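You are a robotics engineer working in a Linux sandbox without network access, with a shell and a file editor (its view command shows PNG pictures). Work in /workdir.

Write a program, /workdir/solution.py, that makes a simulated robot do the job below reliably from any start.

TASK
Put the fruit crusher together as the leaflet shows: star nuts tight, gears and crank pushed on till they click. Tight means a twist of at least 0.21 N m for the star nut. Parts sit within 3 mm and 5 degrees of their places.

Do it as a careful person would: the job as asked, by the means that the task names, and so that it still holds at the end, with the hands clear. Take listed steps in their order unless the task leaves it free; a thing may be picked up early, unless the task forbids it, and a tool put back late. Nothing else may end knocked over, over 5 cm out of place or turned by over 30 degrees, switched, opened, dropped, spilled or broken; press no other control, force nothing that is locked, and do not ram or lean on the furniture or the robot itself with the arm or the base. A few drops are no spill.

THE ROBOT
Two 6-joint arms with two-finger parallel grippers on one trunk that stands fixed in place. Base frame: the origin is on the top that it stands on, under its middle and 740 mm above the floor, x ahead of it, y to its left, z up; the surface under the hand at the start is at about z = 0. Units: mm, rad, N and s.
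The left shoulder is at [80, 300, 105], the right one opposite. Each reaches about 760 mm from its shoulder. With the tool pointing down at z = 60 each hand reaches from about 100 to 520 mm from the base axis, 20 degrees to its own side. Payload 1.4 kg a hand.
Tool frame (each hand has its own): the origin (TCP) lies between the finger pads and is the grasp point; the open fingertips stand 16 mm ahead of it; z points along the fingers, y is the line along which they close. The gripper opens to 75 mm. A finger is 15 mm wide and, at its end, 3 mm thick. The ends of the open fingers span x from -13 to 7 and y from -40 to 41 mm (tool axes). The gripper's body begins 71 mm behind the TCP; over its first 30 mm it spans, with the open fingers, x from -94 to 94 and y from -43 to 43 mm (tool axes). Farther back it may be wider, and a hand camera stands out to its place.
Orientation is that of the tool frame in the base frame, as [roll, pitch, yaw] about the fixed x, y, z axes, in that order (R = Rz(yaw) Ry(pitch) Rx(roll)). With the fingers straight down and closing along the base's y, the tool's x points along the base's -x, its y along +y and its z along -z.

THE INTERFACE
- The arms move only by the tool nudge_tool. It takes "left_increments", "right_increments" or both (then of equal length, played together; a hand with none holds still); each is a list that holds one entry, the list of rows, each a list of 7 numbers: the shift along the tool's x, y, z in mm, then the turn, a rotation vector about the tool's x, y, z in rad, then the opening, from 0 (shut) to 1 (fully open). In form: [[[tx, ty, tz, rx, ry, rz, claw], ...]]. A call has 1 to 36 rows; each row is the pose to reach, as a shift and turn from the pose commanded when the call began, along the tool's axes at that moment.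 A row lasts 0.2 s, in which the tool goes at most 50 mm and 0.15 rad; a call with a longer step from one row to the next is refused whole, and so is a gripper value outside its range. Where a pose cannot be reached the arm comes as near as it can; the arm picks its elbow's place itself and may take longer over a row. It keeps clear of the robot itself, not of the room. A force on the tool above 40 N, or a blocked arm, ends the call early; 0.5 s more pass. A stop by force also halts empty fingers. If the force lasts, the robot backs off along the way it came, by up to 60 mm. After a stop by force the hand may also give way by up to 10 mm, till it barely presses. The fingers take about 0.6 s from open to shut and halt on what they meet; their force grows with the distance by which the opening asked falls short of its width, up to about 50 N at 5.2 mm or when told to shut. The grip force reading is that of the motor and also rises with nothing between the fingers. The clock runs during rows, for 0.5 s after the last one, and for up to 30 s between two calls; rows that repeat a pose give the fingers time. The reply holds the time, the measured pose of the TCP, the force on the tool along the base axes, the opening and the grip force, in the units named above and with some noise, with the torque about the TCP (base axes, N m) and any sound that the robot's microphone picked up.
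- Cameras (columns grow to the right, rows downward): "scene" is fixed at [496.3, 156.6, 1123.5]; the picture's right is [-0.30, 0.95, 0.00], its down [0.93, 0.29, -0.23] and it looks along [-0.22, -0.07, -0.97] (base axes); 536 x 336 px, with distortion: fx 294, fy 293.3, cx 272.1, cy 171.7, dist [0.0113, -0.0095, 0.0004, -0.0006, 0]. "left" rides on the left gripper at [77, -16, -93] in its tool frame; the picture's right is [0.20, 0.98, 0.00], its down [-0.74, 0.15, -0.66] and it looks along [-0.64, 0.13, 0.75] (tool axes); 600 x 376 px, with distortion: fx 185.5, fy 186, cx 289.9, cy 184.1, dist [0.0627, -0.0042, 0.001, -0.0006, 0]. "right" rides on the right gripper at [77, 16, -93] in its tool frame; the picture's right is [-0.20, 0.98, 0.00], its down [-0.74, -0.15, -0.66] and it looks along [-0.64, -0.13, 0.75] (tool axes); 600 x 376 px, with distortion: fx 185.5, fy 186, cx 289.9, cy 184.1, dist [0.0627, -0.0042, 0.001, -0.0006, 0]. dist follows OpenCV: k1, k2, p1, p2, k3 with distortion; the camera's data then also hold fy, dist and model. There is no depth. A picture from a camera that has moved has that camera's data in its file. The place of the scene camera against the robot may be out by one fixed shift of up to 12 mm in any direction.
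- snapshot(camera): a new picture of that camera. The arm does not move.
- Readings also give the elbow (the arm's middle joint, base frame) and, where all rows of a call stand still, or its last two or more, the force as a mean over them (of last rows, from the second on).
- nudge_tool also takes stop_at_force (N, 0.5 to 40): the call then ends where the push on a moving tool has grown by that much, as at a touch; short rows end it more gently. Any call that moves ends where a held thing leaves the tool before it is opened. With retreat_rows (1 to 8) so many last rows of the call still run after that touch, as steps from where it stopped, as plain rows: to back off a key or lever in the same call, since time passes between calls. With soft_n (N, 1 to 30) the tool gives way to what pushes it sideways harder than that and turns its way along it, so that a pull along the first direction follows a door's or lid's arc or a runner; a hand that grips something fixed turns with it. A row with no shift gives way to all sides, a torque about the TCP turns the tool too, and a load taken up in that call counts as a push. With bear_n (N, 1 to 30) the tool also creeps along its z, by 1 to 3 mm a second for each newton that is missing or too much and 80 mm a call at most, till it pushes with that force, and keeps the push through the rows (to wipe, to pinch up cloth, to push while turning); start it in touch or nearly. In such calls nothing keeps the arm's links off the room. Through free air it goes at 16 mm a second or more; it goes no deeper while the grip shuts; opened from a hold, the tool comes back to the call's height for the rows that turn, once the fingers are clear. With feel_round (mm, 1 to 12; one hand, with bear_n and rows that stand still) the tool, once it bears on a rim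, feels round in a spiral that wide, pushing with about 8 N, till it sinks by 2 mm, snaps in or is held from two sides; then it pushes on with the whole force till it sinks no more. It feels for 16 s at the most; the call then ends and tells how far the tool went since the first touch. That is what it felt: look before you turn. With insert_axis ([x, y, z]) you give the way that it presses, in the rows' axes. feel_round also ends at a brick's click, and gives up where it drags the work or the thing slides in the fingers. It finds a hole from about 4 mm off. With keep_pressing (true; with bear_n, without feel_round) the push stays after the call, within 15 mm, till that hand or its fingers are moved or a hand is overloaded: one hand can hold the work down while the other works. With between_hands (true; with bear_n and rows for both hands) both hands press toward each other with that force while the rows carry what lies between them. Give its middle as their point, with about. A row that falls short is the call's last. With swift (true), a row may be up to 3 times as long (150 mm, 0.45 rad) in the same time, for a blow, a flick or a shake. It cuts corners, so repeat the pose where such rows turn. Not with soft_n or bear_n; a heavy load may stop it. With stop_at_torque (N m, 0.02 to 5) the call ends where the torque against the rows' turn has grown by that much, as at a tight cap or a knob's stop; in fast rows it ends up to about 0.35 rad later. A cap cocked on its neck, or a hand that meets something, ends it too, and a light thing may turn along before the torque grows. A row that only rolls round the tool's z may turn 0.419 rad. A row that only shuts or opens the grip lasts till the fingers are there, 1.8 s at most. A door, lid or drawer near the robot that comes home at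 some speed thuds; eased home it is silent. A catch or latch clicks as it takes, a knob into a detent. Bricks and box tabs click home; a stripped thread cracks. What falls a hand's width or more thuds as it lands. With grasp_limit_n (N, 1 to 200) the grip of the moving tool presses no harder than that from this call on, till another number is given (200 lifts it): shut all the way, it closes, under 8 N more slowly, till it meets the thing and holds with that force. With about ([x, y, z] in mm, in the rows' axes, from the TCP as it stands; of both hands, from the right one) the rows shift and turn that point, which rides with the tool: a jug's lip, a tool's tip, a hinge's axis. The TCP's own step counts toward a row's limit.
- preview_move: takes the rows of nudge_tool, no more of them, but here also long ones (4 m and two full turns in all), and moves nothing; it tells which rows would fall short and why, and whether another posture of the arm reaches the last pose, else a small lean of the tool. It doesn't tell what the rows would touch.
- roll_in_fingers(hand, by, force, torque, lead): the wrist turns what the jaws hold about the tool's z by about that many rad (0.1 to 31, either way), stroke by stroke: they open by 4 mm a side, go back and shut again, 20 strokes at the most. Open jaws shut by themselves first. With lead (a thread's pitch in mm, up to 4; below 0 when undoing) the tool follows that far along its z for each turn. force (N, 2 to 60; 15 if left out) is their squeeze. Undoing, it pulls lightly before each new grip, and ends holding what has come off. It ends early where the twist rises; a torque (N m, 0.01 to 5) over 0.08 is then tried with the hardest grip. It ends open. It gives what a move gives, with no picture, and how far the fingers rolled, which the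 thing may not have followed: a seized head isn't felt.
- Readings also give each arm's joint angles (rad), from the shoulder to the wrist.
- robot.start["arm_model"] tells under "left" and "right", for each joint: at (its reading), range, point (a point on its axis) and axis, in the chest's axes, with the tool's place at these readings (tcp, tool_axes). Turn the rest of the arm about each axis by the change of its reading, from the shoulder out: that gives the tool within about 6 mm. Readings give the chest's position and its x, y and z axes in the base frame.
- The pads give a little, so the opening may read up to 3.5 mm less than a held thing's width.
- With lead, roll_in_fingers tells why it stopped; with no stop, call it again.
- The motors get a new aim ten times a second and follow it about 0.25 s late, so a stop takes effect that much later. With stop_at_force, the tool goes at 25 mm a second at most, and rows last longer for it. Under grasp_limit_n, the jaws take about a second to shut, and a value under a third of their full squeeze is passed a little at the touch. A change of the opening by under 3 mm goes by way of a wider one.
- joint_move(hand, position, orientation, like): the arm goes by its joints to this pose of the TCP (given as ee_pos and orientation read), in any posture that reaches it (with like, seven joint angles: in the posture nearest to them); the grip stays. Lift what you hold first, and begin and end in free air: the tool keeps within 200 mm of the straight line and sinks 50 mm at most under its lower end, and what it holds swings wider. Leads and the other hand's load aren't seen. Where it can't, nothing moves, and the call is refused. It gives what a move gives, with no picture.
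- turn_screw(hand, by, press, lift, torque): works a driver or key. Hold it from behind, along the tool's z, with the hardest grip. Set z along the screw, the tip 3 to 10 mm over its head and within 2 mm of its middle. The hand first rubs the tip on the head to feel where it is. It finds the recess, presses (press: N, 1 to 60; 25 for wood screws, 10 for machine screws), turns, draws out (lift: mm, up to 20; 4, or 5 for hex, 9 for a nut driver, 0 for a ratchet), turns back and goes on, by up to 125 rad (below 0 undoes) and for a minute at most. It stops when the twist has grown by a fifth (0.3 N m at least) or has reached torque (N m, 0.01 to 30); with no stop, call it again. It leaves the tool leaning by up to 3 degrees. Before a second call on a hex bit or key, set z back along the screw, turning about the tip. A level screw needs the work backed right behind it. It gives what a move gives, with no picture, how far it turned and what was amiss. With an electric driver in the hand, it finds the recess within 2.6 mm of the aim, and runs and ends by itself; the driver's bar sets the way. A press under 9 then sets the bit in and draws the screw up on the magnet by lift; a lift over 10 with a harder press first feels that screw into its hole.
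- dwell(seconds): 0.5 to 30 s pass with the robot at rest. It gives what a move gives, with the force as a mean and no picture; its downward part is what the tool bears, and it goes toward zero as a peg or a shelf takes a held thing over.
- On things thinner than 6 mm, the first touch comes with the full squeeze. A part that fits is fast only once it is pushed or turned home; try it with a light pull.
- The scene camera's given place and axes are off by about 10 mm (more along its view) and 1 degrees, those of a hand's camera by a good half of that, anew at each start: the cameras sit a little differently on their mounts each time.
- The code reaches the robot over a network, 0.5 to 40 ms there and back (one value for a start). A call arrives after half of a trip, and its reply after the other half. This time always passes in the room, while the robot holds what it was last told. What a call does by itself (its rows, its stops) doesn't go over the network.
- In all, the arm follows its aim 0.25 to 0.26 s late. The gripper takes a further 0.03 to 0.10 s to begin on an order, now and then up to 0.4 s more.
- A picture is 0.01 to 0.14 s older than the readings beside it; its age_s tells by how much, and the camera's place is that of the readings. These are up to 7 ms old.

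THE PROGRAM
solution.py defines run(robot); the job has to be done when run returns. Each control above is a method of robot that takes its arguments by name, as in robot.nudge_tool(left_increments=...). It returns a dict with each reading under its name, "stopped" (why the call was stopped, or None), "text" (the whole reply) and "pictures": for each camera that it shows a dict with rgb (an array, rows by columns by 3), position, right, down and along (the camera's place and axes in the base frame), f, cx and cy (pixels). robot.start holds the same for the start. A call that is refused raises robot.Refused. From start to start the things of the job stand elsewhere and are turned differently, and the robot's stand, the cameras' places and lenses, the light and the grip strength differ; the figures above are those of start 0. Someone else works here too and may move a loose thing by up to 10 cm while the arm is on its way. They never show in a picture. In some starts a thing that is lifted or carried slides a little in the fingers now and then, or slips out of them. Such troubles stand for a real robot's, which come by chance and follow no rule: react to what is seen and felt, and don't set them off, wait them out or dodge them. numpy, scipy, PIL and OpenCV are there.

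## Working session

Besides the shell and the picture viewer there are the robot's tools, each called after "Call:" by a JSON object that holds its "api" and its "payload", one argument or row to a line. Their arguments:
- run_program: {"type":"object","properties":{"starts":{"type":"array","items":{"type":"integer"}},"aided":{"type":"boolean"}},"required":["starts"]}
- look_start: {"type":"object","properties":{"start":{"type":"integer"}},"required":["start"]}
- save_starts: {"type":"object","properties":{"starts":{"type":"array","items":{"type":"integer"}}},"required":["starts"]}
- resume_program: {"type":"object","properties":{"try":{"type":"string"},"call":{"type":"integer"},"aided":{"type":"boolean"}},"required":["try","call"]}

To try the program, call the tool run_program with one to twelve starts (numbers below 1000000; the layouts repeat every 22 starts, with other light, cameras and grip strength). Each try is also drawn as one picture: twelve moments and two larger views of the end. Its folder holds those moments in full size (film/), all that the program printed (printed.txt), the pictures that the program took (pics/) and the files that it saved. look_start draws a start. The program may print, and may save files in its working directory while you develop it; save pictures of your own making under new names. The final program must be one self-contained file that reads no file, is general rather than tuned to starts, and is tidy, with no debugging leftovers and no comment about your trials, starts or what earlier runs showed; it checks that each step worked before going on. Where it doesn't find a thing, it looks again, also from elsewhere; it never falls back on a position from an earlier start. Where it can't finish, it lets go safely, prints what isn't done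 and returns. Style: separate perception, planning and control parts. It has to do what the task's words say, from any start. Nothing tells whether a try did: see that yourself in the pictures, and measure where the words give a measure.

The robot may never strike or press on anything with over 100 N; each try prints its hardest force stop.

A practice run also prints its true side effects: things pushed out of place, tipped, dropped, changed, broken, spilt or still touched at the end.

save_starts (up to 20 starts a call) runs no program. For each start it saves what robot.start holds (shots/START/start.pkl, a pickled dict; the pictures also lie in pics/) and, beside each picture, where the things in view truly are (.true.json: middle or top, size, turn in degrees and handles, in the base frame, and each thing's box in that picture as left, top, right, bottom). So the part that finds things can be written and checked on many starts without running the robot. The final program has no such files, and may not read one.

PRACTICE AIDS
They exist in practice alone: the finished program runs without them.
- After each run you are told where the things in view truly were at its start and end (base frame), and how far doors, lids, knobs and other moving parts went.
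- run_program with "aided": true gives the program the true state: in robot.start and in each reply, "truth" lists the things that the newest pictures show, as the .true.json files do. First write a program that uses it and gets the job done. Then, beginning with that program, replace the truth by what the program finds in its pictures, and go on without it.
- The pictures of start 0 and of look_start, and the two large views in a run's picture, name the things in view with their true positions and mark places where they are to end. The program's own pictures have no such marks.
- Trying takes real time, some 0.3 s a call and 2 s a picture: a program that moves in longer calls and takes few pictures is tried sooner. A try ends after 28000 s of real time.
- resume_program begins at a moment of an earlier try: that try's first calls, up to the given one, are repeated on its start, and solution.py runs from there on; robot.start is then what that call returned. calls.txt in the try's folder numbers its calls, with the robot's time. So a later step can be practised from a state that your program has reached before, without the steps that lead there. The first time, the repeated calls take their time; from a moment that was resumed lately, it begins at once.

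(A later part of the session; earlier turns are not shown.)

```bash
cd /workdir/src; cat m_arms.py n_handling.py q_job.py
```

```text
# ======================================================================
# Control I: moving the soft arms
# ======================================================================

STIFFNESS = np.array([80, 80, 80, 10, 10, 10]) * 1e3
FRICTION_LAG = np.array([4.5, 12, 9, 7, 7.5, 6.5]) * 1e-3
OWN_DROOP = np.array([0, -2.5, 0, 0, 0, 0]) * 1e-3
PARKED = np.array([-0.5, -0.3, 1.6, 1.3, PI / 2, 0])


def motor_angles(reply, hand):
    """The joint readings, refined by the finer reading of the tool's place."""
    angles = np.array(reply[hand.name + "_joint angles"])[[0, 1, 3, 4, 5, 6]]
    jacobian = tool_jacobian(hand.side, angles)[:3]
    miss = np.array(reply[hand.name + "_ee_pos"]) - forward(hand.side, angles)[:3, 3]
    return angles + jacobian.T @ np.linalg.solve(jacobian @ jacobian.T + 1e5 * np.eye(3), miss)


class Arm:
    """Commands one arm. The aim is what its joints are told; they trail it by their friction and their load."""

    def __init__(self, robot, hand, on_reply):
        self.robot, self.hand, self.on_reply = robot, hand, on_reply
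        self.direction, self.trim, self.opening = np.zeros(6), np.zeros(6), 1.0
        self.read(robot.start)
        self.aim, self.aim_is_sure = hand.motors, False

    def read(self, reply):
        self.hand.read(motor_angles(reply, self.hand), self.direction)
        self.hand.gap = reply[self.hand.name + "_finger_gap"]
        self.force, self.torque = (np.array(reply[self.hand.name + key]) for key in ("_wrist_force", "_ft_torque"))

    def make_aim_sure(self):
        """After a stop the robot sets the aim by itself; this sets it to a known one. Needs free air."""
        if not self.aim_is_sure:
            aim = np.clip(self.hand.motors, JOINT_LOW + 0.02, JOINT_HIGH - 0.02)
            tool = forward(self.hand.side, aim)
            self.on_reply(self.robot.joint_move(
                hand=self.hand.name, position=tool[:3, 3].tolist(),
                orientation=Rotation.from_matrix(tool[:3, :3]).as_euler("xyz").tolist()))
            self.aim, self.aim_is_sure = aim, True

    def play(self, aims, openings=None, **options):
        """Runs through the aims, with the fingers' opening for each if given; returns the last reply."""
        side, pace = self.hand.side, 2.8 if "swift" in options else 1.0
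        stops, rows = [self.aim, *np.clip(aims, JOINT_LOW + 0.005, JOINT_HIGH - 0.005)], []
        for last, aim, opening in zip(stops, stops[1:], openings or itertools.repeat(self.opening)):
            stride = np.divide(difference(forward(side, last), forward(side, aim)), (44, 0.13)).max()
            rows += [np.append(row, opening) for row in np.linspace(last, aim, int(stride / pace) + 2)[1:]]
        while True:
            rows = np.array(rows)
            twists = np.array([to_twist(t) for t in inverse(forward(side, self.aim)) @ forward(side, rows[:36, :6])])
            count = (np.maximum.accumulate(np.linalg.norm(twists[:, 3:], axis=1)) < 2.6).sum()
            increments = {self.hand.name + "_increments": [np.c_[twists[:count], rows[:count, 6]].tolist()]}
            reply = self.robot.nudge_tool(**increments, **options)
            self.on_reply(reply)
            self.aim, self.opening, rows = rows[count - 1, :6], float(rows[count - 1, 6]), rows[count:]
            if reply["stopped"] or "out of reach" in reply["text"]:
                self.aim, self.aim_is_sure, rows = self.hand.motors, False, []
            if not len(rows):
                return reply

    def give(self, motors, force, point, torque=(0, 0, 0)):
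        """How far the aim must lie beyond the joints for the hand to press with a force at a point, and a torque."""
        wrench = np.r_[force, np.cross(point, force) + torque]
        return wrench @ adjoint(self.hand.base) @ joint_screws(self.hand.side, motors + self.hand.errors) / STIFFNESS

    def unloaded(self, motors):
        """The aim at which the joints rest at these angles with no pull on them."""
        held = self.hand.held
        if not held:
            return motors + OWN_DROOP
        middle = apply(self.hand.tool_at(motors) @ held.local, held.shape.middle)
        return motors + OWN_DROOP + self.give(motors, held.kind.weight * Z, middle)

    def lead(self, path):
        """The aims that draw the joints along the path against their friction.

        What settling has just found to be needed beyond that is kept for each joint till it turns round.
        """
        aims, last, trim, self.trim = [], self.hand.motors.copy(), self.trim, np.zeros(6)
        for motors in path:
            moving = np.abs(motors - last) > 0.002
            direction = np.where(moving, np.sign(motors - last), self.direction)
            trim, last, self.direction = trim * (direction == self.direction), np.where(moving, motors, last), direction
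            aims.append(self.unloaded(motors) + FRICTION_LAG * direction + trim)
        return aims

    def glide(self, path, **options):
        """Follows the path through free air."""
        aims = self.lead(path)
        if self.play(aims + aims[-1:], **options)["stopped"]:
            raise Setback(f"the {self.hand.name} arm was stopped on its way")

    def travel(self, stops):
        """Goes through the stops by its joints, easing into the last."""
        self.make_aim_sure()
        path, last, self.trim = [], self.hand.motors, np.zeros(6)
        for stop in stops:
            path += list(np.linspace(last, stop, int(sweep(last, stop) / (40 if self.hand.held else 55)) + 2)[1:])
            last = stop
        before = path[-2] if len(path) > 1 else self.hand.motors
        self.glide(path[:-1] + [before + share * (last - before) for share in (0.7, 0.92, 1.0)])

    def joints_for(self, tools):
        path = self.hand.motors_for(np.array([self.hand.eased(tool) for tool in tools]))
        if not ((path > JOINT_LOW - 0.02) & (path < JOINT_HIGH + 0.02)).all():
            raise Setback(f"the {self.hand.name} arm cannot reach that far")
        return path

    def straight(self, tool, step):
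        """Joint angles along the straight line from where the tool is to this pose."""
        start = self.hand.tool.pose
        distance, angle = difference(start, tool)
        count = int(max(distance / step, angle / 0.08)) + 1
        return self.joints_for([between(start, tool, (k + 1) / count) for k in range(count)])

    def line(self, tool, step=10.0):
        self.glide(self.straight(tool, step))

    def press(self, path, force, point, torque=(0, 0, 0), begin=0.0):
        """Follows the path while a force at a point, given in the tool's axes, builds up from a share of it."""
        count = int((1 - begin) * norm(force) / 4) + 1
        path = list(path) + [path[-1]] * max(count - len(path), 0)
        shares = np.minimum(begin + (1 - begin) * np.arange(1, len(path) + 1) / count, 1)
        aims = [aim + share * self.give(motors, force, apply(self.hand.tool_at(motors), point), torque)
                for aim, motors, share in zip(self.lead(path), path, shares)]
        if self.play(aims + aims[-1:])["stopped"]:
            raise Setback(f"the {self.hand.name} arm was stopped while it pressed")

    def relax(self):
        """Eases the aim back to where the joints are, so that the hand presses on nothing."""
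        aim, self.trim = self.unloaded(self.hand.motors), np.zeros(6)
        self.play(np.linspace(self.aim, aim, int(sweep(self.aim, aim) / 15) + 2)[1:])

    def settle(self, tool, tolerance=1.2, tries=4, point=(0, 0, 10), free=np.zeros(3)):
        """Corrects until the point, given in the tool's axes, is within the tolerance, but for the free direction.

        Returns by how much it still misses.
        """
        for count in range(tries + 1):
            miss = apply(tool, point) - apply(self.hand.tool.pose, point)
            aside = miss - 0.8 * free * (miss @ free)
            if count == tries or norm(aside) < tolerance and difference(tool, self.hand.tool.pose)[1] < 0.8 * DEG:
                lag = self.aim - self.unloaded(self.hand.motors) - FRICTION_LAG * self.direction
                self.trim = np.clip(lag, -FRICTION_LAG, FRICTION_LAG) * (norm(aside) < 2 * tolerance)
                return norm(aside)
            wanted = self.straight(moved(tool, aside - miss), np.inf)[-1]
            error, rest = wanted - self.hand.motors, self.unloaded(wanted)
            moving, onward = np.abs(error) > 0.0018, np.sign(error) == self.direction
            self.direction = np.where(moving, np.sign(error), self.direction)
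            aim = np.where(moving, np.where(onward, self.aim + error, rest + FRICTION_LAG * self.direction), self.aim)
            slack = FRICTION_LAG * [2, 2, 2, 4, 4, 4] + (0.0 if self.aim_is_sure else 0.02)
            self.play([np.clip(aim, rest - slack, rest + slack)] * 2)

    def set_gap(self, gap, **options):
        self.opening = float(np.clip(gap / FULL_GAP, 0, 1))
        self.play([self.aim] * 2, **options)
# ======================================================================
# Control II: looking, taking, carrying and putting down
# ======================================================================

class Missing(Setback):
    """A thing is not where it was believed to be."""

    def __init__(self, thing, message):
        super().__init__(f"the {thing.kind.name} {message}")
        self.thing = thing


class Handler:
    def __init__(self, robot):
        self.robot, self.world, self.clicks = robot, World(), 0
        self.arms = {hand: Arm(robot, hand, self.read) for hand in self.world.hands}
        self.eyes = Eyes(robot, self.world)

    def read(self, reply):
        self.clicks += any(sound in str(reply.get("heard")) for sound in ("snap", "click"))
        for arm in self.arms.values():
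            arm.read(reply)

    def go(self, hand, motors, gap=FULL_GAP):
        """Moves through free air; empty fingers open to the gap on the way."""
        arm = self.arms[hand]
        if not np.isfinite(motors).all():
            raise Setback(f"the {hand.name} arm cannot reach that far")
        space = Space(self.world, hand, floor=self.world.unseen_height)
        stops = space.route(hand.motors, motors, hand.gap if hand.held else gap, hand.held)
        if not hand.held:
            arm.opening = min(gap / FULL_GAP, 1.0)
        arm.travel(stops)

    def park(self, hand):
        if sweep(hand.motors, PARKED) > 60:
            self.go(hand, PARKED)

    def look(self, hand):
        """Takes a picture and learns from it where the frame is."""
        picture, frame = self.eyes.picture(hand), self.world.frame
        if frame.known and not self.eyes.follow(picture, frame).seen:
            sighting = self.eyes.follow(picture, frame, frame.about_middle(spread((4, 4, 0.1), (0.1, 0.1, 2))))
            if sighting.absent and sighting.length > 700:
                raise Missing(frame, "is not where it was")
        for thing in self.world.things:
            if thing.kind is HOPPER and thing.parent is frame and frame.known:
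                self.eyes.follow(picture, thing)
        return picture

    def sight(self, hand, part):
        """Takes a picture with the hand's camera and learns from it where the part is."""
        if self.world.holder(part):
            slack = part.about_parent(spread((5, 1, 5), (3, 14, 3)))
        else:
            slack = part.about_middle(spread(4, 4) if part.parent else spread((7, 7, 1), (3, 3, 12)))
        return self.eyes.follow(self.look(hand), part, slack)

    def witness(self, hand, part, point, path=()):
        """Lets the other hand look at a point of the part, from the side, and out of the way of the hand's path."""
        other, own_view = self.world.other(hand), unit(hand.camera.pose[:3, 3] - point)
        space = Space(self.world, other, floor=self.world.unseen_height)
        space.add(body for motors in path for body in hand.bodies(motors))
        distances = 100 + part.shape.radius * 0.7, 300
        motors = view_for(space, point, distances, 0.0, lambda views: 4 * (views @ own_view) ** 2, [part])
        if motors is None:
            return Sighting(np.eye(4))
        self.go(other, motors)
        return self.sight(other, part)

    def watch(self, hand, part):
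        """Makes sure that a part is still where it was, and learns more closely where that is."""
        if hand.held is part:
            if hand.has_lost_part:
                raise Missing(part, "has left the fingers")
            self.world.belief.loosen(part, part.about_parent(spread((0.4, 0.02, 0.4), (0.1, 1.0, 0.1))))
            if self.sight(hand, part).absent and not self.witness(hand, part, part.middle).seen and hand.grip.mounts:
                hand.grip = replace(hand.grip, mounts=False)
                raise Setback(f"it cannot be seen how the {part.kind.name} sits in the fingers")
        else:
            sighting = self.sight(hand, part)
            if sighting.absent or not sighting.seen and not part.parent:
                raise Missing(part, "is not where it was")

    def check_steady(self, part, before, millimetres, degrees):
        """Plans no longer hold if the part lies too far from where it lay before, in its parent's axes."""
        distance, angle = difference(before @ shift(*part.shape.middle), part.local @ shift(*part.shape.middle))
        if distance > millimetres or angle > degrees * DEG:
            raise Setback(f"the {part.kind.name} lies {distance:.0f} mm and {angle / DEG:.0f} degrees from where it did")

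    def reach(self, hand, part, tool, gap):
        """Brings the fingers, open to the gap, round the part; tool() tells where that is by the latest picture."""
        arm, planned = self.arms[hand], part.local
        self.park(self.world.other(hand))
        self.go(hand, hand.motors_for(hand.eased(tool() @ shift(z=-BACK_OFF))), gap)
        self.watch(hand, part)
        if not part.parent:
            self.check_steady(part, planned, 6, 12)
        poised = hand.eased(tool() @ shift(z=4 - BACK_OFF))
        if arm.settle(poised, 2.5, 2, free=poised[:3, 2]) > 5:
            raise Setback(f"the {hand.name} hand does not get in line with the {part.kind.name}")
        arm.line(tool() @ shift(z=-12))
        self.watch(hand, part)
        arm.line(tool(), 5)
        if arm.settle(tool()) > 4:
            raise Setback(f"the {hand.name} hand does not get round the {part.kind.name}")

    def take(self, hop, part):
        """Grips the part and lifts it."""
        hand, arm = hop.hand, self.arms[hop.hand]
        hold = inverse(part.pose) @ hop.source @ hop.grip.tool
        self.reach(hand, part, lambda: part.pose @ hold, hop.grip.width + 2 * hop.pick_play)
        arm.set_gap(0)
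        if not max(hop.grip.width - 5, 1) < hand.gap < hop.grip.width + 3:
            raise Setback(f"the fingers closed to {hand.gap:.0f} mm on the {part.kind.name}")
        x, _, z, _, pitch, _ = to_twist(inverse(hand.tool.pose) @ part.pose @ hold)
        part.put(hand.tool, hand.tool.pose @ shift(x, 0, z) @ rot_y(pitch) @ inverse(hop.grip.tool), np.zeros((6, 6)))
        self.world.belief.loosen(part, part.about_parent(spread((1.2, 0.4, 1.2), (1.2, 2.5, 1.2))))
        hand.held, hand.grip, hand.gripped_gap = part, hop.grip, hand.gap
        arm.line(moved(hand.tool.pose, LIFT * Z))
        self.watch(hand, part)

    def carry(self, hand, target):
        """Brings what the hand holds to a pose in free air."""
        part, gripped = hand.held, hand.held.local
        self.park(self.world.other(hand))
        self.go(hand, hand.motors_for(hand.eased(target @ inverse(gripped))))
        self.watch(hand, part)
        self.check_steady(part, gripped, 3 + part.shape.radius / 20, 6)

    def let_go(self, hand, play):
        """Opens the fingers a little and draws them back."""
        arm, hand.held = self.arms[hand], None
        arm.set_gap(hand.gap + 2 + 2 * play)
        arm.line(hand.tool.pose @ shift(z=-BACK_OFF), 8)

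    def set_down(self, hop):
        """Leaves the part on the board, to take it up in another way."""
        hand, arm, part = hop.hand, self.arms[hop.hand], hop.hand.held
        self.carry(hand, moved(hop.target, LIFT * Z))
        arm.line(moved(hop.target, 6 * Z) @ inverse(part.local), 8)
        arm.line(moved(hop.target, -3 * Z) @ inverse(part.local), 3)
        arm.relax()
        part.put(None, part.kind.at_rest(part.pose, BOARD_TOP), spread((3, 3, 0.5), (1.5, 1.5, 8)))
        self.let_go(hand, hop.drop_play)
        if self.sight(hand, part).score < SURE_FIT:
            part.inspected = False

    def back_off(self, hand):
        """Gets a hand out of whatever it may be touching."""
        arm = self.arms[hand]
        arm.relax()
        if not hand.held and arm.opening * FULL_GAP < hand.gap:
            arm.set_gap(hand.gap + 10)
        if Space(self.world, hand).free(hand.motors[None], hand.gap, hand.held)[0] < 12:
            way = moved(hand.tool.pose, 25 * Z) if hand.held else hand.tool.pose @ shift(z=-25)
            if hand.room(hand.motors_for(way)) > -0.02:
                arm.line(way, 8)
# ======================================================================
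# The job
# ======================================================================

class Job:
    MOST_SETBACKS = 8

    def __init__(self, robot):
        self.robot, self.handler, self.seats = robot, Handler(robot), leaflet()
        self.world = self.handler.world
        self.parts = [self.world.add(seat.kind) for seat in self.seats]
        self.planner, self.scout = Planner(self.world), Scout(self.handler)

    def choose(self, seat):
        """The part for the seat, and its next carry."""
        used = [other.part for other in self.seats]
        spare = [part for part in self.parts if part.kind is seat.kind and part not in used]
        spare = [part for part in spare if self.world.holder(part)] or spare
        self.scout.find_again(spare)
        options, trouble = [], Setback(f"the {seat.name} is nowhere to be seen")
        for part in (part for part in spare if part.known):
            try:
                options.append((self.planner.next_hop(part, seat), part))
            except Setback as setback:
                trouble = setback
        if not options:
            raise trouble
        return min(options, key=lambda option: option[0].cost)

    def advance(self, seat):
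        """Does the next thing that the seat needs."""
        if not self.world.frame.known:
            self.scout.find_frame()
        if seat.part and seat.kind is NUT:
            return Tightening(self.handler, seat).run()
        if seat.part:
            return verify(self.handler, seat)
        hop, part = self.choose(seat)
        if not hop.hand.held:
            return self.handler.take(hop, part)
        if hop.final:
            return fitting_for(seat)(self.handler, hop, seat).run()
        return self.handler.set_down(hop)

    def recover(self, setback):
        """Brings the belief in line with what went wrong, and gets the hands free."""
        print(setback)
        gone = [hand.held for hand in self.world.hands if hand.has_lost_part]
        for thing in gone + ([setback.thing] if isinstance(setback, Missing) else []):
            thing.forget()
            for hand in self.world.hands:
                hand.held = None if hand.held is thing else hand.held
            for seat in self.seats:
                seat.part = None if seat.part is thing else seat.part
        for hand in self.world.hands:
            if sweep(hand.motors, PARKED) > 60:
                self.handler.back_off(hand)

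    def persist(self, step, is_done):
        """Repeats a step till its end is reached or too much has gone wrong; tells which."""
        setbacks = 0
        for _ in range(4 * self.MOST_SETBACKS):
            try:
                if not is_done() and setbacks < self.MOST_SETBACKS:
                    step()
            except (Setback, self.robot.Refused) as setback:
                setbacks += 1
                with contextlib.suppress(Setback, self.robot.Refused):
                    self.recover(setback)
        return is_done()

    def withdraw(self):
        """Lays down what a hand still holds, and takes the hands away."""
        for hand in sorted(self.world.hands, key=lambda hand: not hand.held):
            if hand.held:
                self.handler.set_down(self.planner.way_to_put_down(hand.held))
            self.handler.park(hand)

    def run(self):
        hands = self.world.hands
        if self.persist(self.scout.survey, lambda: self.scout.has_surveyed):
            for seat in self.seats:
                if not self.persist(functools.partial(self.advance, seat), lambda: seat.done):
                    break
        self.persist(self.withdraw, lambda: all(not hand.held and sweep(hand.motors, PARKED) <= 60 for hand in hands))
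        undone = [seat.name for seat in self.seats if not seat.done]
        print("Not done: " + ", ".join(undone) if undone else "The fruit crusher is put together.")


def run(robot):
    Job(robot).run()
```

```bash
cd /workdir/src; cat o_mounting.py; cd ../dev; cat harness.py
```

```text
# ======================================================================
# Control III: bringing a part onto its seat
# ======================================================================

class Fitting:
    """Brings the part that a hand holds onto its seat."""

    BITE, HOME = 4.0, 2.5

    def __init__(self, handler, hop, seat):
        self.handler, self.seat, self.play, self.world = handler, seat, hop.drop_play, handler.world
        self.hand, self.arm, self.part, self.frame = hop.hand, handler.arms[hop.hand], hop.hand.held, self.world.frame
        self.goal, self.aside = inverse(self.frame.pose) @ hop.target, np.zeros(3)
        self.spare = (self.goal - seat.local)[:3, 3] @ seat.outward

    @property
    def outward(self):
        return self.frame.pose[:3, :3] @ self.seat.outward

    @property
    def local(self):
        return inverse(self.frame.pose) @ self.part.pose

    @property
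    def out(self):
        """How far the part still has to go."""
        return (self.local - self.seat.local)[:3, 3] @ self.seat.outward

    def target(self, out):
        """The part's pose when it is that far out of its seat."""
        return self.frame.pose @ moved(self.goal, (out - self.spare) * self.seat.outward + self.aside)

    def tool(self, out):
        return self.target(out) @ inverse(self.part.local)

    def path(self):
        """Poses that the tool is going to pass."""
        return [self.tool(self.spare), self.tool(self.spare) @ shift(z=-BACK_OFF)]

    def push(self, out, force, step):
        self.arm.press(self.arm.straight(self.tool(out), step), -force * self.outward, self.part.local[:3, 3])

    def poise(self, out):
        self.arm.line(self.tool(out + 1), 6)
        self.arm.settle(self.tool(out), 0.6, 3, self.part.local[:3, 3], self.outward)

    def align(self):
        """Hovers before the seat, and learns from both hands' cameras how the part lies to it."""
        self.aside = np.zeros(3)
        self.arm.line(self.tool(self.seat.travel + HOVER + 2), 6)
        self.arm.make_aim_sure()
        self.world.belief.loosen(self.part, self.part.about_middle(spread(1.5, 2)))
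        self.handler.watch(self.hand, self.part)
        self.handler.witness(self.hand, self.part, self.part.pose[:3, 3], self.arm.joints_for(self.path()))

    def enter(self):
        """Tells whether the part got past the rim of its seat."""
        self.poise(self.seat.travel + HOVER - 1)
        self.push(self.seat.travel - 2 * self.BITE, 1, 2)
        return self.out < self.seat.travel - self.BITE

    def bring_home(self):
        """Tells whether the part went all the way."""
        for force in (2, 6):
            self.push(self.spare - 2, force * (self.spare < 1), 5)
            self.arm.relax()
            if self.out < self.spare + self.HOME:
                return True
        return False

    def mount(self):
        """Tries spot by spot, in widening rings round where the way in seems to be."""
        across = axes_pose(self.seat.outward, X)[:3, :2]
        for radius, count in ((1.2, 5), (2.1, 7), (3.0, 9)):
            self.align()
            for offset in [np.zeros(2), *circle(radius, count)]:
                self.aside = across @ offset
                if self.enter() and self.bring_home():
                    return
            self.world.belief.loosen(self.frame, self.frame.about_middle(spread((0.5, 0.5, 0), (0, 0, 0.2))))
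        self.arm.line(self.tool(self.seat.travel + 20), 6)
        raise Setback(f"the {self.seat.name} does not go on")

    def release(self, out=0.0):
        seated = self.frame.pose @ moved(self.seat.nearest(self.local), out * self.seat.outward)
        self.part.put(self.frame, seated, spread(1.5, 1.5))
        self.seat.part = self.part
        self.handler.let_go(self.hand, self.play)

    def run(self):
        self.handler.carry(self.hand, self.target(self.seat.travel + 20))
        self.mount()
        self.release()


class DishFitting(Fitting):
    """The dish has room all round, so nothing guides it: it is steered all the way down."""

    def enter(self):
        self.poise(self.seat.travel + HOVER)
        self.arm.line(self.tool(self.spare + 20), 12)
        self.poise(self.spare + 4)
        return True


class ClickFitting(Fitting):
    """A gear or the crank is pushed along its shaft till it clicks."""

    def mount(self):
        self.clicks = self.handler.clicks
        super().mount()

    def bring_home(self):
        self.push(0, 1, 3)
        for force in (5, 8, 12, 16, 22):
            if self.handler.clicks == self.clicks:
                self.arm.press([self.hand.motors], -force * self.outward, self.part.local[:3, 3], begin=0.6)
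        self.arm.relax()
        pushed, self.clicks = self.out, self.handler.clicks
        self.push(pushed + 10, -1, 3)
        self.arm.relax()
        if self.out > pushed + 7.5 or pushed > 4:
            return False
        middle = moved(self.hand.tool.pose, (pushed - self.out) / 2 * self.outward)
        self.arm.settle(middle, 0.7, 3, self.part.local[:3, 3])
        return True


class NutFitting(Fitting):
    """A star nut is turned on the top of its stud till its thread has caught."""

    def __init__(self, handler, hop, seat):
        super().__init__(handler, hop, seat)
        self.angle = first_turn(self.world, self.hand, hop.target, seat.travel)
        self.start = self.goal = self.goal @ rot_z(self.angle)

    def turning(self, out, step):
        angles = np.linspace(0, self.angle, int(self.angle / step) + 2)
        return self.target(out) @ rot_z(-angles) @ inverse(self.part.local)

    def path(self):
        turning = self.turning(self.seat.travel, 0.4)
        return [*turning, turning[-1] @ shift(z=-BACK_OFF)]

    def enter(self):
        self.poise(self.seat.travel + HOVER - 1)
        self.push(self.seat.travel - 2, 2, 2)
        path = self.arm.joints_for(self.turning(self.seat.travel - 2, 0.09)[1:])
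        self.arm.press(path, -2 * self.outward, self.part.local[:3, 3], begin=1.0)
        self.arm.relax()
        return True

    def bring_home(self):
        """Tells whether the nut stands a light pull."""
        before = self.out
        self.arm.line(moved(self.hand.tool.pose, 7 * self.outward), 2.5)
        caught = self.out < before + 3
        if caught:
            self.arm.relax()
        return caught

    def release(self):
        super().release(self.seat.travel - 1)


class Tightening:
    """Runs a nut that has caught its thread down the stud, stroke by stroke, and tightens it.

    On the way down the grip is so light that the pads slip before the thread takes harm.
    """

    SQUEEZE, SEATED, TIGHT, TORQUE = 3.0, 0.3, 0.5, 0.7

    def __init__(self, handler, seat):
        self.handler, self.seat, self.nut, self.frame = handler, seat, seat.part, handler.world.frame
        self.stroke = best_stroke(handler.world, seat)
        self.hand, self.arm, self.rise = self.stroke.hand, handler.arms[self.stroke.hand], 0.0

    @property
    def out(self):
        return float(np.clip((self.nut.local - self.seat.local)[2, 3], 0, self.seat.travel))

    @property
    def twist(self):
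        """The torque with which the nut holds against the hand, with the joints' friction."""
        lever = (self.hand.tool.pose[:3, 3] - self.nut.middle) / 1000
        return (self.arm.torque + np.cross(lever, self.arm.force))[2]

    def tool(self, share=1.0):
        """The tool's pose when it has made that share of the stroke."""
        return self.frame.pose @ self.seat.local @ shift(z=self.out) @ rot_z(-share * self.stroke.angle) @ self.stroke.tool

    def aims(self, shares):
        return self.arm.lead(self.arm.joints_for([moved(self.tool(share), self.rise * Z) for share in shares]))

    def strokes(self, count):
        """Ends with the fingers still shut, and tells whether all went through."""
        shares = np.linspace(0, 1, int(self.stroke.angle / 0.33) + 2)
        back, forth = self.aims(shares[-2::-1]), self.aims(shares[1:])
        wide, narrow = (NUT_WIDTH + 2 * STROKE_PLAY) / FULL_GAP, (NUT_WIDTH - self.SQUEEZE) / FULL_GAP
        aims = [self.arm.aim] + (back + back[-1:] * 2 + forth + forth[-1:] * 2) * count
        openings = ([wide] * (len(back) + 2) + [narrow] * (len(forth) + 2)) * count
        if self.arm.play(aims[:-1], openings, swift=True)["stopped"]:
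            return False
        if not NUT_WIDTH - self.SQUEEZE + 0.7 < self.hand.gap < NUT_WIDTH + 2:
            raise Setback(f"the fingers closed to {self.hand.gap:.0f} mm on the star nut")
        angle = count * self.stroke.angle
        self.nut.local = self.nut.local @ shift(z=-min(PITCH * angle / (2 * PI), self.out)) @ rot_z(-angle)
        self.handler.world.belief.loosen(self.nut, spread((0, 0, 0.3), (0, 0, 4)))
        self.rise = np.clip(self.rise + 0.6 * (self.tool() - self.hand.tool.pose)[2, 3], -5, 5)
        return True

    def regain(self, share):
        """Opens the fingers and brings them to that share of the stroke."""
        self.arm.set_gap(NUT_WIDTH + 2 * STROKE_PLAY)
        self.arm.make_aim_sure()
        self.arm.line(self.tool(share))
        self.arm.settle(self.tool(share))

    def wrench(self):
        """Twists the nut with the hardest grip and a set torque; tells whether it held against that."""
        self.regain(0.2)
        self.arm.set_gap(0)
        for _ in range(3):
            onward = turned(self.hand.tool.pose, -0.01 * Z, self.nut.middle)
            self.arm.press(self.arm.joints_for([onward]), np.zeros(3), np.zeros(3), -1000 * self.TORQUE * Z)
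            if self.twist > self.TIGHT:
                self.arm.relax()
                return True
        self.regain(1.0)
        return False

    def run(self):
        self.handler.reach(self.hand, self.nut, self.tool, NUT_WIDTH + 2 * STROKE_PLAY)
        count = 2 if self.stroke.angle > 60 * DEG else 3
        for _ in range(int(1.8 * self.seat.travel / PITCH * 2 * PI / self.stroke.angle / count)):
            if not self.strokes(count):
                self.regain(1.0)
            elif (self.twist > self.SEATED or self.out == 0) and self.wrench():
                break
        else:
            raise Setback("the star nut does not get tight")
        self.handler.let_go(self.hand, STROKE_PLAY)
        self.handler.watch(self.hand, self.nut)
        if self.out > 3.5:
            raise Setback(f"the star nut is stiff {self.out:.0f} mm above its seat")
        self.seat.done = True


def verify(handler, seat):
    """Looks at a part that was let go on its seat, from the side too if there is any doubt.

    That a gear or the crank has stood a pull tells more about its place than a picture does.
    """
    part = seat.part
    hand = min(handler.world.hands, key=lambda hand: norm(hand.tool.pose[:3, 3] - part.middle))
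    sightings = [handler.sight(hand, part)]
    if sightings[0].score < SURE_FIT or sightings[0].share < 0.3 or not seat.holds(part.local):
        sightings.append(handler.witness(hand, part, part.middle))
    if all(sighting.absent for sighting in sightings):
        raise Missing(part, "is not on its seat")
    if not seat.holds(part.local) and not seat.clicks:
        seat.part = None
        raise Setback(f"the {seat.name} does not sit right")
    seat.done = True


def fitting_for(seat):
    return ClickFitting if seat.clicks else {DISH: DishFitting, NUT: NutFitting}.get(seat.kind, Fitting)


# ---------------------------------------------------------------- development harness
import pickle, time, traceback, os
np.set_printoptions(precision=1, suppress=True, linewidth=200)
LOGF = None
def log(*a):
    global LOGF
    if LOGF is None: LOGF = open('log.txt', 'w')
    print(f'{CLOCK[0]:6.1f}', *a, file=LOGF, flush=True)
LIMIT = [2600, 4500]; T0 = time.time(); CLOCK = [0.0]; COUNT = {'calls': 0, 'pics': 0}; TRUTH = [None]
class Spy:
    def __init__(s, robot): s.robot = robot; s.start = robot.start; s.Refused = robot.Refused; s.f = open('replies.pkl', 'wb'); pickle.dump(('start', {}, robot.start), s.f); s.last = robot.start
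    def __getattr__(s, name):
        def call(**kw):
            if CLOCK[0] > LIMIT[0] or time.time() - T0 > LIMIT[1]: raise SystemError('time cap')
            r = getattr(s.robot, name)(**kw); COUNT['calls'] += 1
            if name == 'snapshot': COUNT['pics'] += 1; TRUTH[0] = r.get('truth')
            else: s.last = r
            CLOCK[0] = r.get('clock', CLOCK[0])
            keep = dict(r)
            if 'pictures' in r: keep['pictures'] = {k: dict(p, rgb=cv2.imencode('.png', p['rgb'], [cv2.IMWRITE_PNG_COMPRESSION, 1])[1]) for k, p in r['pictures'].items()}
            pickle.dump((name, kw, keep), s.f); s.f.flush()
            odd = [l for l in r['text'].split('\n') if not l.startswith(('clock', 'left', 'right', 'chest', 'taken'))]
            if odd or r['stopped']: log(f"   #{COUNT['calls']} {name}:", r['stopped'], *odd)
            return r
        return call
def tw(a, b): return to_twist(inverse(a) @ b) * [1, 1, 1, 1 / DEG, 1 / DEG, 1 / DEG]
def overlay(picture, shape, placed, covers, name, text):
    c = Contour(picture, shape, placed, covers, 1200)
    mid = c.pixels.mean(0) if len(c.pixels) else picture.size / 2
    half = int(np.clip(1.25 * np.abs(c.pixels - mid).max() if len(c.pixels) else 200, 30, 200)); sc = 160 / half
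    M = np.array([[sc, 0, 160 - sc * mid[0]], [0, sc, 160 - sc * mid[1]]])
    im = cv2.warpAffine(((picture.image / 255).clip(0, 1) ** .65 * 255).astype(np.uint8)[:, :, ::-1].copy(), M, (320, 320), flags=cv2.INTER_CUBIC)
    for p in c.pixels @ M[:, :2].T + M[:, 2]: cv2.circle(im, (int(p[0] + .5), int(p[1] + .5)), 0, (255, 255, 0), -1)
    cv2.putText(im, text, (3, 14), 0, .45, (0, 255, 255), 1); os.makedirs('ov', exist_ok=True); cv2.imwrite(f'ov/{name}.jpg', im)
_follow = Eyes.follow; _sight = Eyes.sight; SIGHTS = []
def sight(self, *a, **k): SIGHTS.append(_sight(self, *a, **k)); return SIGHTS[-1]
def follow(self, picture, thing, *a, **k):
    m = shift(*thing.shape.middle); e = thing.pose @ m; cam = picture.pose; SIGHTS.clear(); s = _follow(self, picture, thing, *a, **k)
    if s.length > 0:
        n = thing.kind.name.split()[-1]; d = cam @ s.placed @ m; who = [h.name[0] for h in self.world.hands if h.camera is picture.camera]
        log(f"   p{COUNT['pics']}{''.join(who)} {n} e{s.edges:.2f} t{s.tint:.2f} sh{s.share:.2f} len{s.length:.0f} d", d[:3, 3] - e[:3, 3], rotation_vector(d @ inverse(e)) / DEG, '' if s is SIGHTS[0] else f'WIDE from {SIGHTS[0].score:.2f}', '' if s.seen else 'UNSEEN')
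        if thing.kind is not FRAME or s.score < .5 or COUNT['pics'] < 12: overlay(picture, thing.shape, s.placed, self.covers(picture, thing), f"{COUNT['pics']:03d}_{n}", f"p{COUNT['pics']} {n} {s.edges:.2f} {s.tint:.2f}")
    return s
Eyes.sight = sight; Eyes.follow = follow
KN = {'pulp dish': DISH, 'bearing': BEARING, 'long-shafted roller': WHITE_ROLLER, 'short-shafted roller': BLACK_ROLLER, 'hopper': HOPPER, 'star nut': NUT, 'white gear': WHITE_GEAR, 'black gear': BLACK_GEAR, 'crank': CRANK}
def pose_from_truth(t):
    n = t['name']; k = KN[n]; c = t['centre']; yaw = t['yaw'] * DEG; tilt = t['tilt']; R = rot_z(yaw)
    if 'roller' in n: R = R @ rot_x(-PI / 2)
    elif n in ('pulp dish', 'hopper'): R = R @ rot_z(-PI / 2)
    elif n == 'crank': R = R @ (rot_y(14 * DEG) if tilt < 45 else rot_x(PI / 2))
    elif n == 'bearing' and tilt > 45: R = R @ (rot_y(PI / 2) if t['foot_top_z'][1] - t['foot_top_z'][0] < 21 else rot_x(PI / 2))
    elif n == 'star nut': R = R @ rot_x(tilt * DEG) @ rot_z(.19)
    elif 'gear' in n: R = rot_y(tilt * DEG * (1 if c[0] > 330 else -1)) @ R
    return moved(R, np.array(c) - apply(R, k.shape.middle))
def truth_near(thing):
    c = [t for t in TRUTH[0] or [] if KN.get(t['name']) is thing.kind]
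    if not c: return None
    t = min(c, key=lambda t: norm(t['centre'] - thing.middle)); f = [x['centre'] for x in TRUTH[0] if x['name'] == 'crusher frame']
    return (np.array(t['centre']) - (f[0] if f else 0) + ([0, 0, 58] if f else 0), t['yaw'], t['tilt'])
def put_truth(p, t):
    T = pose_from_truth(t); flat = t['tilt'] in (0, 90, 180)
    p.put(None, T, spread((1.5, 1.5, .3 if flat else 1.5), (.3, .3, 3) if flat else 4)); p.inspected = True
def truth_start(J, truth):
    W = J.world; tr = {t['name']: t for t in truth}; F = tr['crusher frame']['centre']
    W.board.put(None, shift(*tr['crusher board']['centre'][:2], 12), spread((2, 2, .01), (.01, .01, .2))); W.frame.put(None, shift(F[0], F[1], 12), spread((.3, .3, .05), (.03, .03, .1)))
    for t in truth:
        if t['name'] in KN: put_truth([p for p in J.parts if p.kind is KN[t['name']] and not p.known][0], t)
    for p in J.parts:
        if not p.known: p.put(None, shift(500, -600 + 60 * J.parts.index(p), 0), spread(1, 1)); p.inspected = True
    J.scout.has_surveyed = True
def short_trace():
    import sys; t, e, tb = sys.exc_info(); return ' > '.join(f'{f.name}:{f.lineno}' for f in traceback.extract_tb(tb)[1:]) + f' {t.__name__} {e}'
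def guarded(main):
    def run(robot):
        t0 = time.process_time()
        try: main(Spy(robot))
        except Exception: print(short_trace()); log(traceback.format_exc())
        print(f"clock {CLOCK[0]:.0f} cpu {time.process_time() - t0:.0f}", COUNT)
    return run
# ---- checkpoints for resume_program
def _statics():
    S = {}
    for n, v in list(globals().items()):
        if isinstance(v, (type, Kind, Shape)): S[n] = v
        if isinstance(v, Kind):
            S[n + '.shape'] = v.shape
            for i, g in enumerate(v.grips): S[f'{n}.g{i}'] = g
    return S
def save_state(name, robot, obj):
    ids = {id(v): n for n, v in _statics().items()}; ids[id(robot)] = 'robot'
    class P(pickle.Pickler):
        def persistent_id(s, o): return ids.get(id(o))
    with open(f'state_{name}.pkl', 'wb') as f: P(f).dump(obj)
    log('STATE', name, 'call', COUNT['calls'])
def load_state(path, robot):
    S = _statics(); S['robot'] = robot
    class U(pickle.Unpickler):
        def persistent_load(s, n): return S[n]
    obj = U(open(path, 'rb')).load()
    if hasattr(type(robot.robot), 'sync'): robot.robot.sync(obj[0] if isinstance(obj, tuple) else obj)
    return obj
def traced(cls, names, say):
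    for n in names:
        def make(f, n):
            def g(self, *a, **k):
                r = f(self, *a, **k); log(f' {n}', *[x for x in a if isinstance(x, (int, float))], *say(self)); return r
            return g
        if n in vars(cls): setattr(cls, n, make(vars(cls)[n], n))
def fit_say(F):
    r = F.handler.robot.last; n = F.hand.name
    return (inverse(F.frame.pose) @ F.part.pose)[:3, 3] - F.seat.local[:3, 3], rotation_vector(inverse(F.frame.pose) @ F.part.pose @ inverse(F.goal)) / DEG, 'F', np.array(r[n + '_wrist_force']), 'gap', F.hand.gap, truth_near(F.part)
for c in [v for v in list(globals().values()) if isinstance(v, type) and issubclass(v, Fitting)]: traced(c, 'align poise push bring_home'.split(), fit_say)
traced(Tightening, 'strokes wrench'.split(), lambda T: (f'out {T.out:.1f} twist {T.twist:.2f} gap {T.hand.gap} rise {T.rise:.1f} angle {T.stroke.angle / DEG:.0f} F', T.arm.force, (inverse(T.tool()) @ T.hand.tool.pose)[:3, 3]))
_choose = Job.choose; _recover = Job.recover; _take = Handler.take; _settle = Arm.settle; _advance = Job.advance; _adopt = Finder.adopt; _review = Finder.review; _survey = Scout.survey; _scan = Scout.scan
def choose(J, seat):
    hop, part = _choose(J, seat); T = hop.target @ hop.grip.tool
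    log('==', seat.name, hop.hand.name, 'held' if hop.hand.held else 'lies', part.middle, 'grip', hop.grip.tool[:3, 2], hop.grip.tool[:3, 3], 'final' if hop.final else 'rest', T[:3, 3], T[:3, 2], round(hop.cost, 1), f'cpu{time.process_time():.0f}'); return hop, part
def recover(J, e): log('!! SETBACK', e, short_trace()); _recover(J, e)
def take(H, hop, part): _take(H, hop, part); log(' took gap', hop.hand.gap, 'inhand', tw(inverse(hop.grip.tool), part.local), truth_near(part))
def settle(A, *a, **k):
    n = COUNT['calls']; m = _settle(A, *a, **k); log(f'   settle {m:.1f} in', COUNT['calls'] - n); return m
def advance(J, seat):
    had = seat.part; _advance(J, seat); i = J.seats.index(seat)
    if seat.done: log('DONE', i, seat.name, tw(seat.nearest(seat.part.local), seat.part.local), truth_near(seat.part), frame_truth()); save_state(i, J.robot, J)
    elif seat.part and not had and seat.kind is NUT: save_state(f'{i}n', J.robot, J)
def frame_truth(): return [(t['centre'][:2], t['yaw']) for t in TRUTH[0] or [] if t['name'] == 'crusher frame']
def adopt(F, picture, find):
    r = _adopt(F, picture, find)
    if find:
        s = find.sighting; P = picture.pose @ s.placed; n = find.kind.name.replace(' ', '_'); m = apply(P, find.kind.shape.middle)
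        log(f"   p{COUNT['pics']}", 'FOUND' if r else 'nofind', n, f'e{s.edges:.2f} t{s.tint:.2f} sh{s.share:.2f}', m, 'up', P[2, :3])
        overlay(picture, find.kind.shape, s.placed, picture.covers, f"{COUNT['pics']:03d}_f_{n}_{m[1]:.0f}", f"p{COUNT['pics']} {'FOUND' if r else 'no'} {n} {s.edges:.2f} {s.tint:.2f}")
    return r
def review(F, picture, thing):
    SIGHTS.clear(); m = thing.middle; _review(F, picture, thing); s = SIGHTS[0]; n = thing.kind.name.replace(' ', '_')
    log(f"   p{COUNT['pics']} review", n, m, f'e{s.edges:.2f} t{s.tint:.2f} sh{s.share:.2f} dist {norm(picture.pose[:3, 3] - m):.0f}', 'KEPT' if thing.inspected else 'DROPPED', thing.middle - m, f'cpu{time.process_time():.0f}')
    overlay(picture, thing.shape, s.placed, picture.covers, f"{COUNT['pics']:03d}_r_{n}", f"p{COUNT['pics']} {'kept' if thing.inspected else 'DROP'} {n} {s.edges:.2f} {s.tint:.2f}")
def scan(S, picture): _scan(S, picture); log(f"   p{COUNT['pics']} scanned from", picture.pose[:3, 3], 'unknown', sum(not t.known for t in S.world.things), f'cpu{time.process_time():.0f}')
def survey(S):
    _survey(S); W = S.world; tr = S.handler.robot.start.get('truth') or []; F = [t['centre'] for t in tr if t['name'] == 'crusher frame']; d = (np.array(F[0]) - W.frame.middle) * [1, 1, 0] if F else np.zeros(3)
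    for th in W.things:
        c = [t for t in tr if KN.get(t['name']) is th.kind or t['name'] == 'crusher ' + th.kind.name]; o = ''
        if c:
            t = min(c, key=lambda t: norm(t['centre'] - th.middle)); o = th.middle + d - t['centre']
            if t['name'] in KN: T = pose_from_truth(t); o = o, round(min(difference(pose(T[:3, :3]), pose((th.pose @ s)[:3, :3]))[1] for s in th.kind.symmetries) / DEG), t['tilt']
        log('SURVEY', th.kind.name, th.known, th.inspected, th.middle, th.pose[2, :3], o)
    save_state('s', S.handler.robot, JOB[0])
Job.choose = choose; Job.recover = recover; Handler.take = take; Arm.settle = settle; Job.advance = advance; Finder.adopt = adopt; Finder.review = review; Scout.survey = survey; Scout.scan = scan
JOB = [None]
```

```bash
cd /workdir/dev; cat mock.py rp.py replay.py mont.py ov.py load.py build.py ed.py xsurvey.py xfull.py xmock.py; ls ../runs/018_start18 ../runs/018_start18/pics | head -40
```

```text
# crash test: perfect arms, perception bypassed.  python dev/mock.py 13
import sys,pickle,json,os,numpy as np
G={'__name__':'sol'};sys.modules['sol']=type(sys)('sol');G=sys.modules['sol'].__dict__
exec(compile(open('/workdir/solution.py').read(),'/workdir/solution.py','exec'),G);globals().update({k:v for k,v in G.items() if not k.startswith('__')})
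WORLD=[None];_init=World.__init__
def init(s): _init(s);WORLD[0]=s
World.__init__=init
G['fit_shape']=lambda picture,shape,expected,*a,**k: Sighting(expected,np.diag([10,10,10,1e4,1e4,1e4.__float__()]),np.zeros(6),.8,.8,.8,200.)
G['overlay']=lambda *a:None
for v in G.values():
    if isinstance(v,Kind): v.weight=0
class Mock:
    class Refused(Exception): pass
    def __init__(s,n):
        s.start=pickle.load(open(f'/workdir/shots/{n}/start.pkl','rb'));s.start['truth']=json.load(open(f'/workdir/shots/{n}/pics/000_scene.true.json'))['things']
        s.C={h:pose(Rotation.from_euler('xyz',s.start[h+'_orientation']).as_matrix(),s.start[h+'_ee_pos']) for h in SIDES};s.t=0;s.q={h:backward(SIDES[h],s.C[h]) for h in SIDES};s.gap={h:75. for h in SIDES};s.op={h:1. for h in SIDES}
    def sync(s,J):
        WORLD[0]=J.world
        for hand,arm in J.handler.arms.items(): h=hand.name;s.C[h]=forward(hand.side,arm.aim);s.q[h]=hand.motors.copy();s.gap[h]=hand.gap;s.op[h]=arm.opening
    def read(s):
        r={k:v for k,v in s.start.items() if k!='pictures'};r.update(stopped=None,text='clock',clock=s.t)
        for h in SIDES:
            r[h+'_ee_pos']=forward(SIDES[h],s.q[h])[:3,3].tolist();r[h+'_joint angles']=np.insert(s.q[h],2,0).tolist();r[h+'_finger_gap']=s.gap[h]
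        return r
    def joint_move(s,hand,position,orientation): s.C[hand]=pose(Rotation.from_euler('xyz',orientation).as_matrix(),position);s.t+=1;return s.read()
    def dwell(s,seconds): s.t+=seconds;return s.read()
    def snapshot(s,camera): return {'pictures':{camera:s.start['pictures'][camera]},'text':'taken','stopped':None,'truth':s.start['truth']}
    def nudge_tool(s,**kw):
        for h in SIDES:
            if h+'_increments' not in kw: continue
            rows=kw[h+'_increments'][0];assert len(rows)<=36;P=np.eye(4)
            for r in rows:
                D=from_twist(np.array(r[:6]));d,a=difference(P,D);k=3 if kw.get('swift') else 1;assert d<=50*k and a<=.15*k and 0<=r[6]<=1,'step';P=D
                q=backward(SIDES[h],s.C[h]@D);assert ((q>JOINT_LOW)&(q<JOINT_HIGH)).all(),('reach',q)
                s.q[h]=np.clip(s.q[h],q-OWN_DROOP-FRICTION_LAG,q-OWN_DROOP+FRICTION_LAG)
            s.C[h]=s.C[h]@P;s.t+=.2*len(rows)+.5
            if r[6]>0: s.gap[h]=75*r[6]+(2.2 if kw.get('swift') else 0)
            elif s.op[h]>0:
                hand=[x for x in WORLD[0].hands if x.name==h][0];T=hand.tool.pose
                c=[(difference(T,t.pose@S@g.tool),g.width) for t in WORLD[0].things if t.known and t.kind.grips and norm(t.middle-T[:3,3])<130 for S in t.kind.symmetries for g in t.kind.grips]
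                s.gap[h]=max(min(c,key=lambda x:x[0][0]+50*x[0][1])[1]-.8,0) if c else 0
            s.op[h]=r[6]
        return s.read()
for c in (ClickFitting,NutFitting):
    def mk(f):
        def g(s):
            f(s)
            if isinstance(s,ClickFitting): s.push(0,0,3)
            return True
        return g
    c.bring_home=mk(c.bring_home)
Tightening.twist=property(lambda s: .6 if s.out==0 else .1)
os.makedirs('/tmp/mock',exist_ok=True);os.chdir('/tmp/mock')
for n in sys.argv[1:]: G['run'](Mock(int(n)))
# replies of a run:  from rp import *;  R=replies('010_start8')
from load import *
def replies(run):
    f=open(f'/workdir/runs/{run}/replies.pkl','rb');R=[]
    while True:
        try: R.append(pickle.load(f))
        except EOFError: return R
def shot(r):
    k,p=list(r['pictures'].items())[0];p=dict(p)
    if p['rgb'].ndim<3: p['rgb']=cv2.imdecode(p['rgb'],1)
    return k,p
def show(R,a,b):
    for i in range(a,min(b,len(R))):
        n,kw,r=R[i]
        if n=='snapshot': print(i,'pic',kw['camera']);continue
        h=kw.get('hand') or [k for k in kw if 'incr' in k][0].split('_')[0]
        print(i,n[:5],h[0],len(kw.get(h+'_increments',[[]])[0]),r['clock'],np.array(r[h+'_ee_pos']),np.array(r[h+'_joint angles'])[[0,1,3,4,5,6]],'F',r[h+'_wrist_force'],r[h+'_ft_torque'],r[h+'_finger_gap'],r['stopped'] or '')
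if __name__=='__main__': show(replies(sys.argv[1]),int(sys.argv[2]),int(sys.argv[3]))
# replays a run's readings and pictures through the belief (frame only); yields (index, H, hand, picture, truth)
from rp import *
class Rb:
    def __init__(s,st): s.start=st;s.next=None
    def snapshot(s,camera): return s.next
def pictures(run,until=1e9,fingers=True):
    R=replies(run);st=R[0][2];rb=Rb(st);H=Handler(rb);W=H.world;tr={t['name']:t for t in st['truth']};F=tr['crusher frame']['centre']
    W.board.put(None,shift(*tr['crusher board']['centre'][:2],12),spread((2,2,.01),(.01,.01,.2)));W.frame.put(None,shift(F[0],F[1],12),spread((.3,.3,.05),(.03,.03,.1)));done=set()
    for i,(n,kw,r) in enumerate(R[1:],1):
        if i>until: return
        if n!='snapshot':
            for h,a in H.arms.items():
                d=motor_angles(r,h)-h.motors;a.direction=np.where(np.abs(d)>.002,np.sign(d),a.direction)
            H.read(r);continue
        k,p=shot(r)
        if k=='scene': continue
        rb.next={'pictures':{k:p}};hand=W.hands[k=='right'];pic=H.eyes.picture(hand)
        if k not in done: done.add(k);H.eyes.find_own_fingers(hand,pic);continue
        s=H.eyes.sight(pic,W.frame)
        if s.score>GOOD_FIT and s.length>40: H.eyes.accept(pic,W.frame,FRAME.shape,s)
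        yield i,H,hand,pic,r.get('truth')
def draw(pic,items,sc=1.):
    im=cv2.resize(gam(pic.image.clip(0,255)[:,:,::-1],.7),None,fx=sc,fy=sc,interpolation=cv2.INTER_CUBIC)
    for shape,placed,text in items:
        c=Contour(pic,shape,inverse(pic.pose)@placed,pic.covers,600)
        for p in (c.pixels+.5)*sc: cv2.circle(im,(int(p[0]),int(p[1])),0,(255,255,0),-1)
        if text and len(c.pixels): cv2.putText(im,text,tuple(((c.pixels.min(0)-[0,3])*sc).astype(int).tolist()),0,.4,(0,255,255),1)
    return im
import pickle, cv2, numpy as np, sys
def gam(im,g=.7): return ((im/255.)**g*255).astype(np.uint8)
def montage(ims,cols,path='/workdir/out/a.png'):
    h=max(i.shape[0] for i in ims);w=max(i.shape[1] for i in ims)
    rows=-(-len(ims)//cols);o=np.zeros((rows*h,cols*w,3),np.uint8)
    for k,i in enumerate(ims): o[k//cols*h:k//cols*h+i.shape[0],k%cols*w:k%cols*w+i.shape[1]]=i
    cv2.imwrite(path,o)
if __name__=='__main__':
    L=pickle.load(open(sys.argv[1],'rb'));idx=eval(sys.argv[2]);sc=float(sys.argv[3]);cols=int(sys.argv[4])
    box=eval(sys.argv[5]) if len(sys.argv)>5 else (0,0,600,376)
    ims=[]
    for i in idx:
        r=L[i];p=list(r['pictures'].values())[0]
        im=gam(p['rgb'][box[1]:box[3],box[0]:box[2],::-1]);im=cv2.resize(im,None,fx=sc,fy=sc,interpolation=cv2.INTER_CUBIC)
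        cv2.putText(im,f"{i} {r.get('tag','')}",(5,im.shape[0]-8),0,.6,(0,255,255),1);ims.append(im)
    montage(ims,cols)
# python dev/ov.py cols run:pattern ...   montage of overlays
import sys,glob,cv2
from mont import montage
fs=[]
for a in sys.argv[2:]:
    r,p=a.split(':')
    for q in p.split(','): fs+=sorted(glob.glob(f'/workdir/runs/{r}/ov/{q}*.jpg'))
print(len(fs));montage([cv2.imread(f) for f in fs[:24]],int(sys.argv[1]))
import glob,sys,pickle,time,json,os
_src=''.join(open(f).read() for f in sorted(glob.glob('/workdir/src/[a-y]_*.py')))
open('/tmp/sol_all.py','w').write(_src)
exec(compile(_src,'/tmp/sol_all.py','exec'))
sys.path.insert(0,'/workdir/dev')
from mont import montage,gam
np.set_printoptions(precision=2,suppress=True,linewidth=200)
# python dev/build.py [experiment.py]  -> solution.py
import glob,sys
s='\n\n'.join(open(f).read().strip('\n')+'\n' for f in sorted(glob.glob('/workdir/src/[a-y]_*.py')))
if len(sys.argv)>1: s+=open('/workdir/dev/harness.py').read()+open(sys.argv[1]).read()
open('/workdir/solution.py','w').write(s)
def sub(f,a,b):
    f='/workdir/'+f;s=open(f).read();assert s.count(a)==1,(f,s.count(a),a);open(f,'w').write(s.replace(a,b))
def cut(f,a,b,new):
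    f='/workdir/'+f;s=open(f).read();assert s.count(a)==1,(f,s.count(a),a);i=s.index(a);j=s.index(b,i) if b else len(s);open(f,'w').write(s[:i]+new+s[j:])
def main(robot):
    J = JOB[0] = Job(robot); J.persist(J.scout.survey, lambda: J.scout.has_surveyed)
run = guarded(main)
def main(robot):
    JOB[0] = Job(robot); JOB[0].run()
run = guarded(main)
def main(robot):
    J = JOB[0] = Job(robot); truth_start(J, robot.start['truth']); J.run()
run = guarded(main)
../runs/018_start18:
calls.txt
film
film.png
log.txt
ov
pics
printed.txt
replies.pkl
solution.py
state_s.pkl

../runs/018_start18/pics:
000_left.json
000_left.png
000_right.json
000_right.png
000_scene.json
000_scene.png
006_scene.json
006_scene.png
007_scene.json
007_scene.png
008_left.json
008_left.png
011_left.json
011_left.png
014_left.json
014_left.png
016_left.json
016_left.png
017_right.json
017_right.png
021_right.json
021_right.png
024_right.json
024_right.png
027_right.json
027_right.png
031_left.json
```

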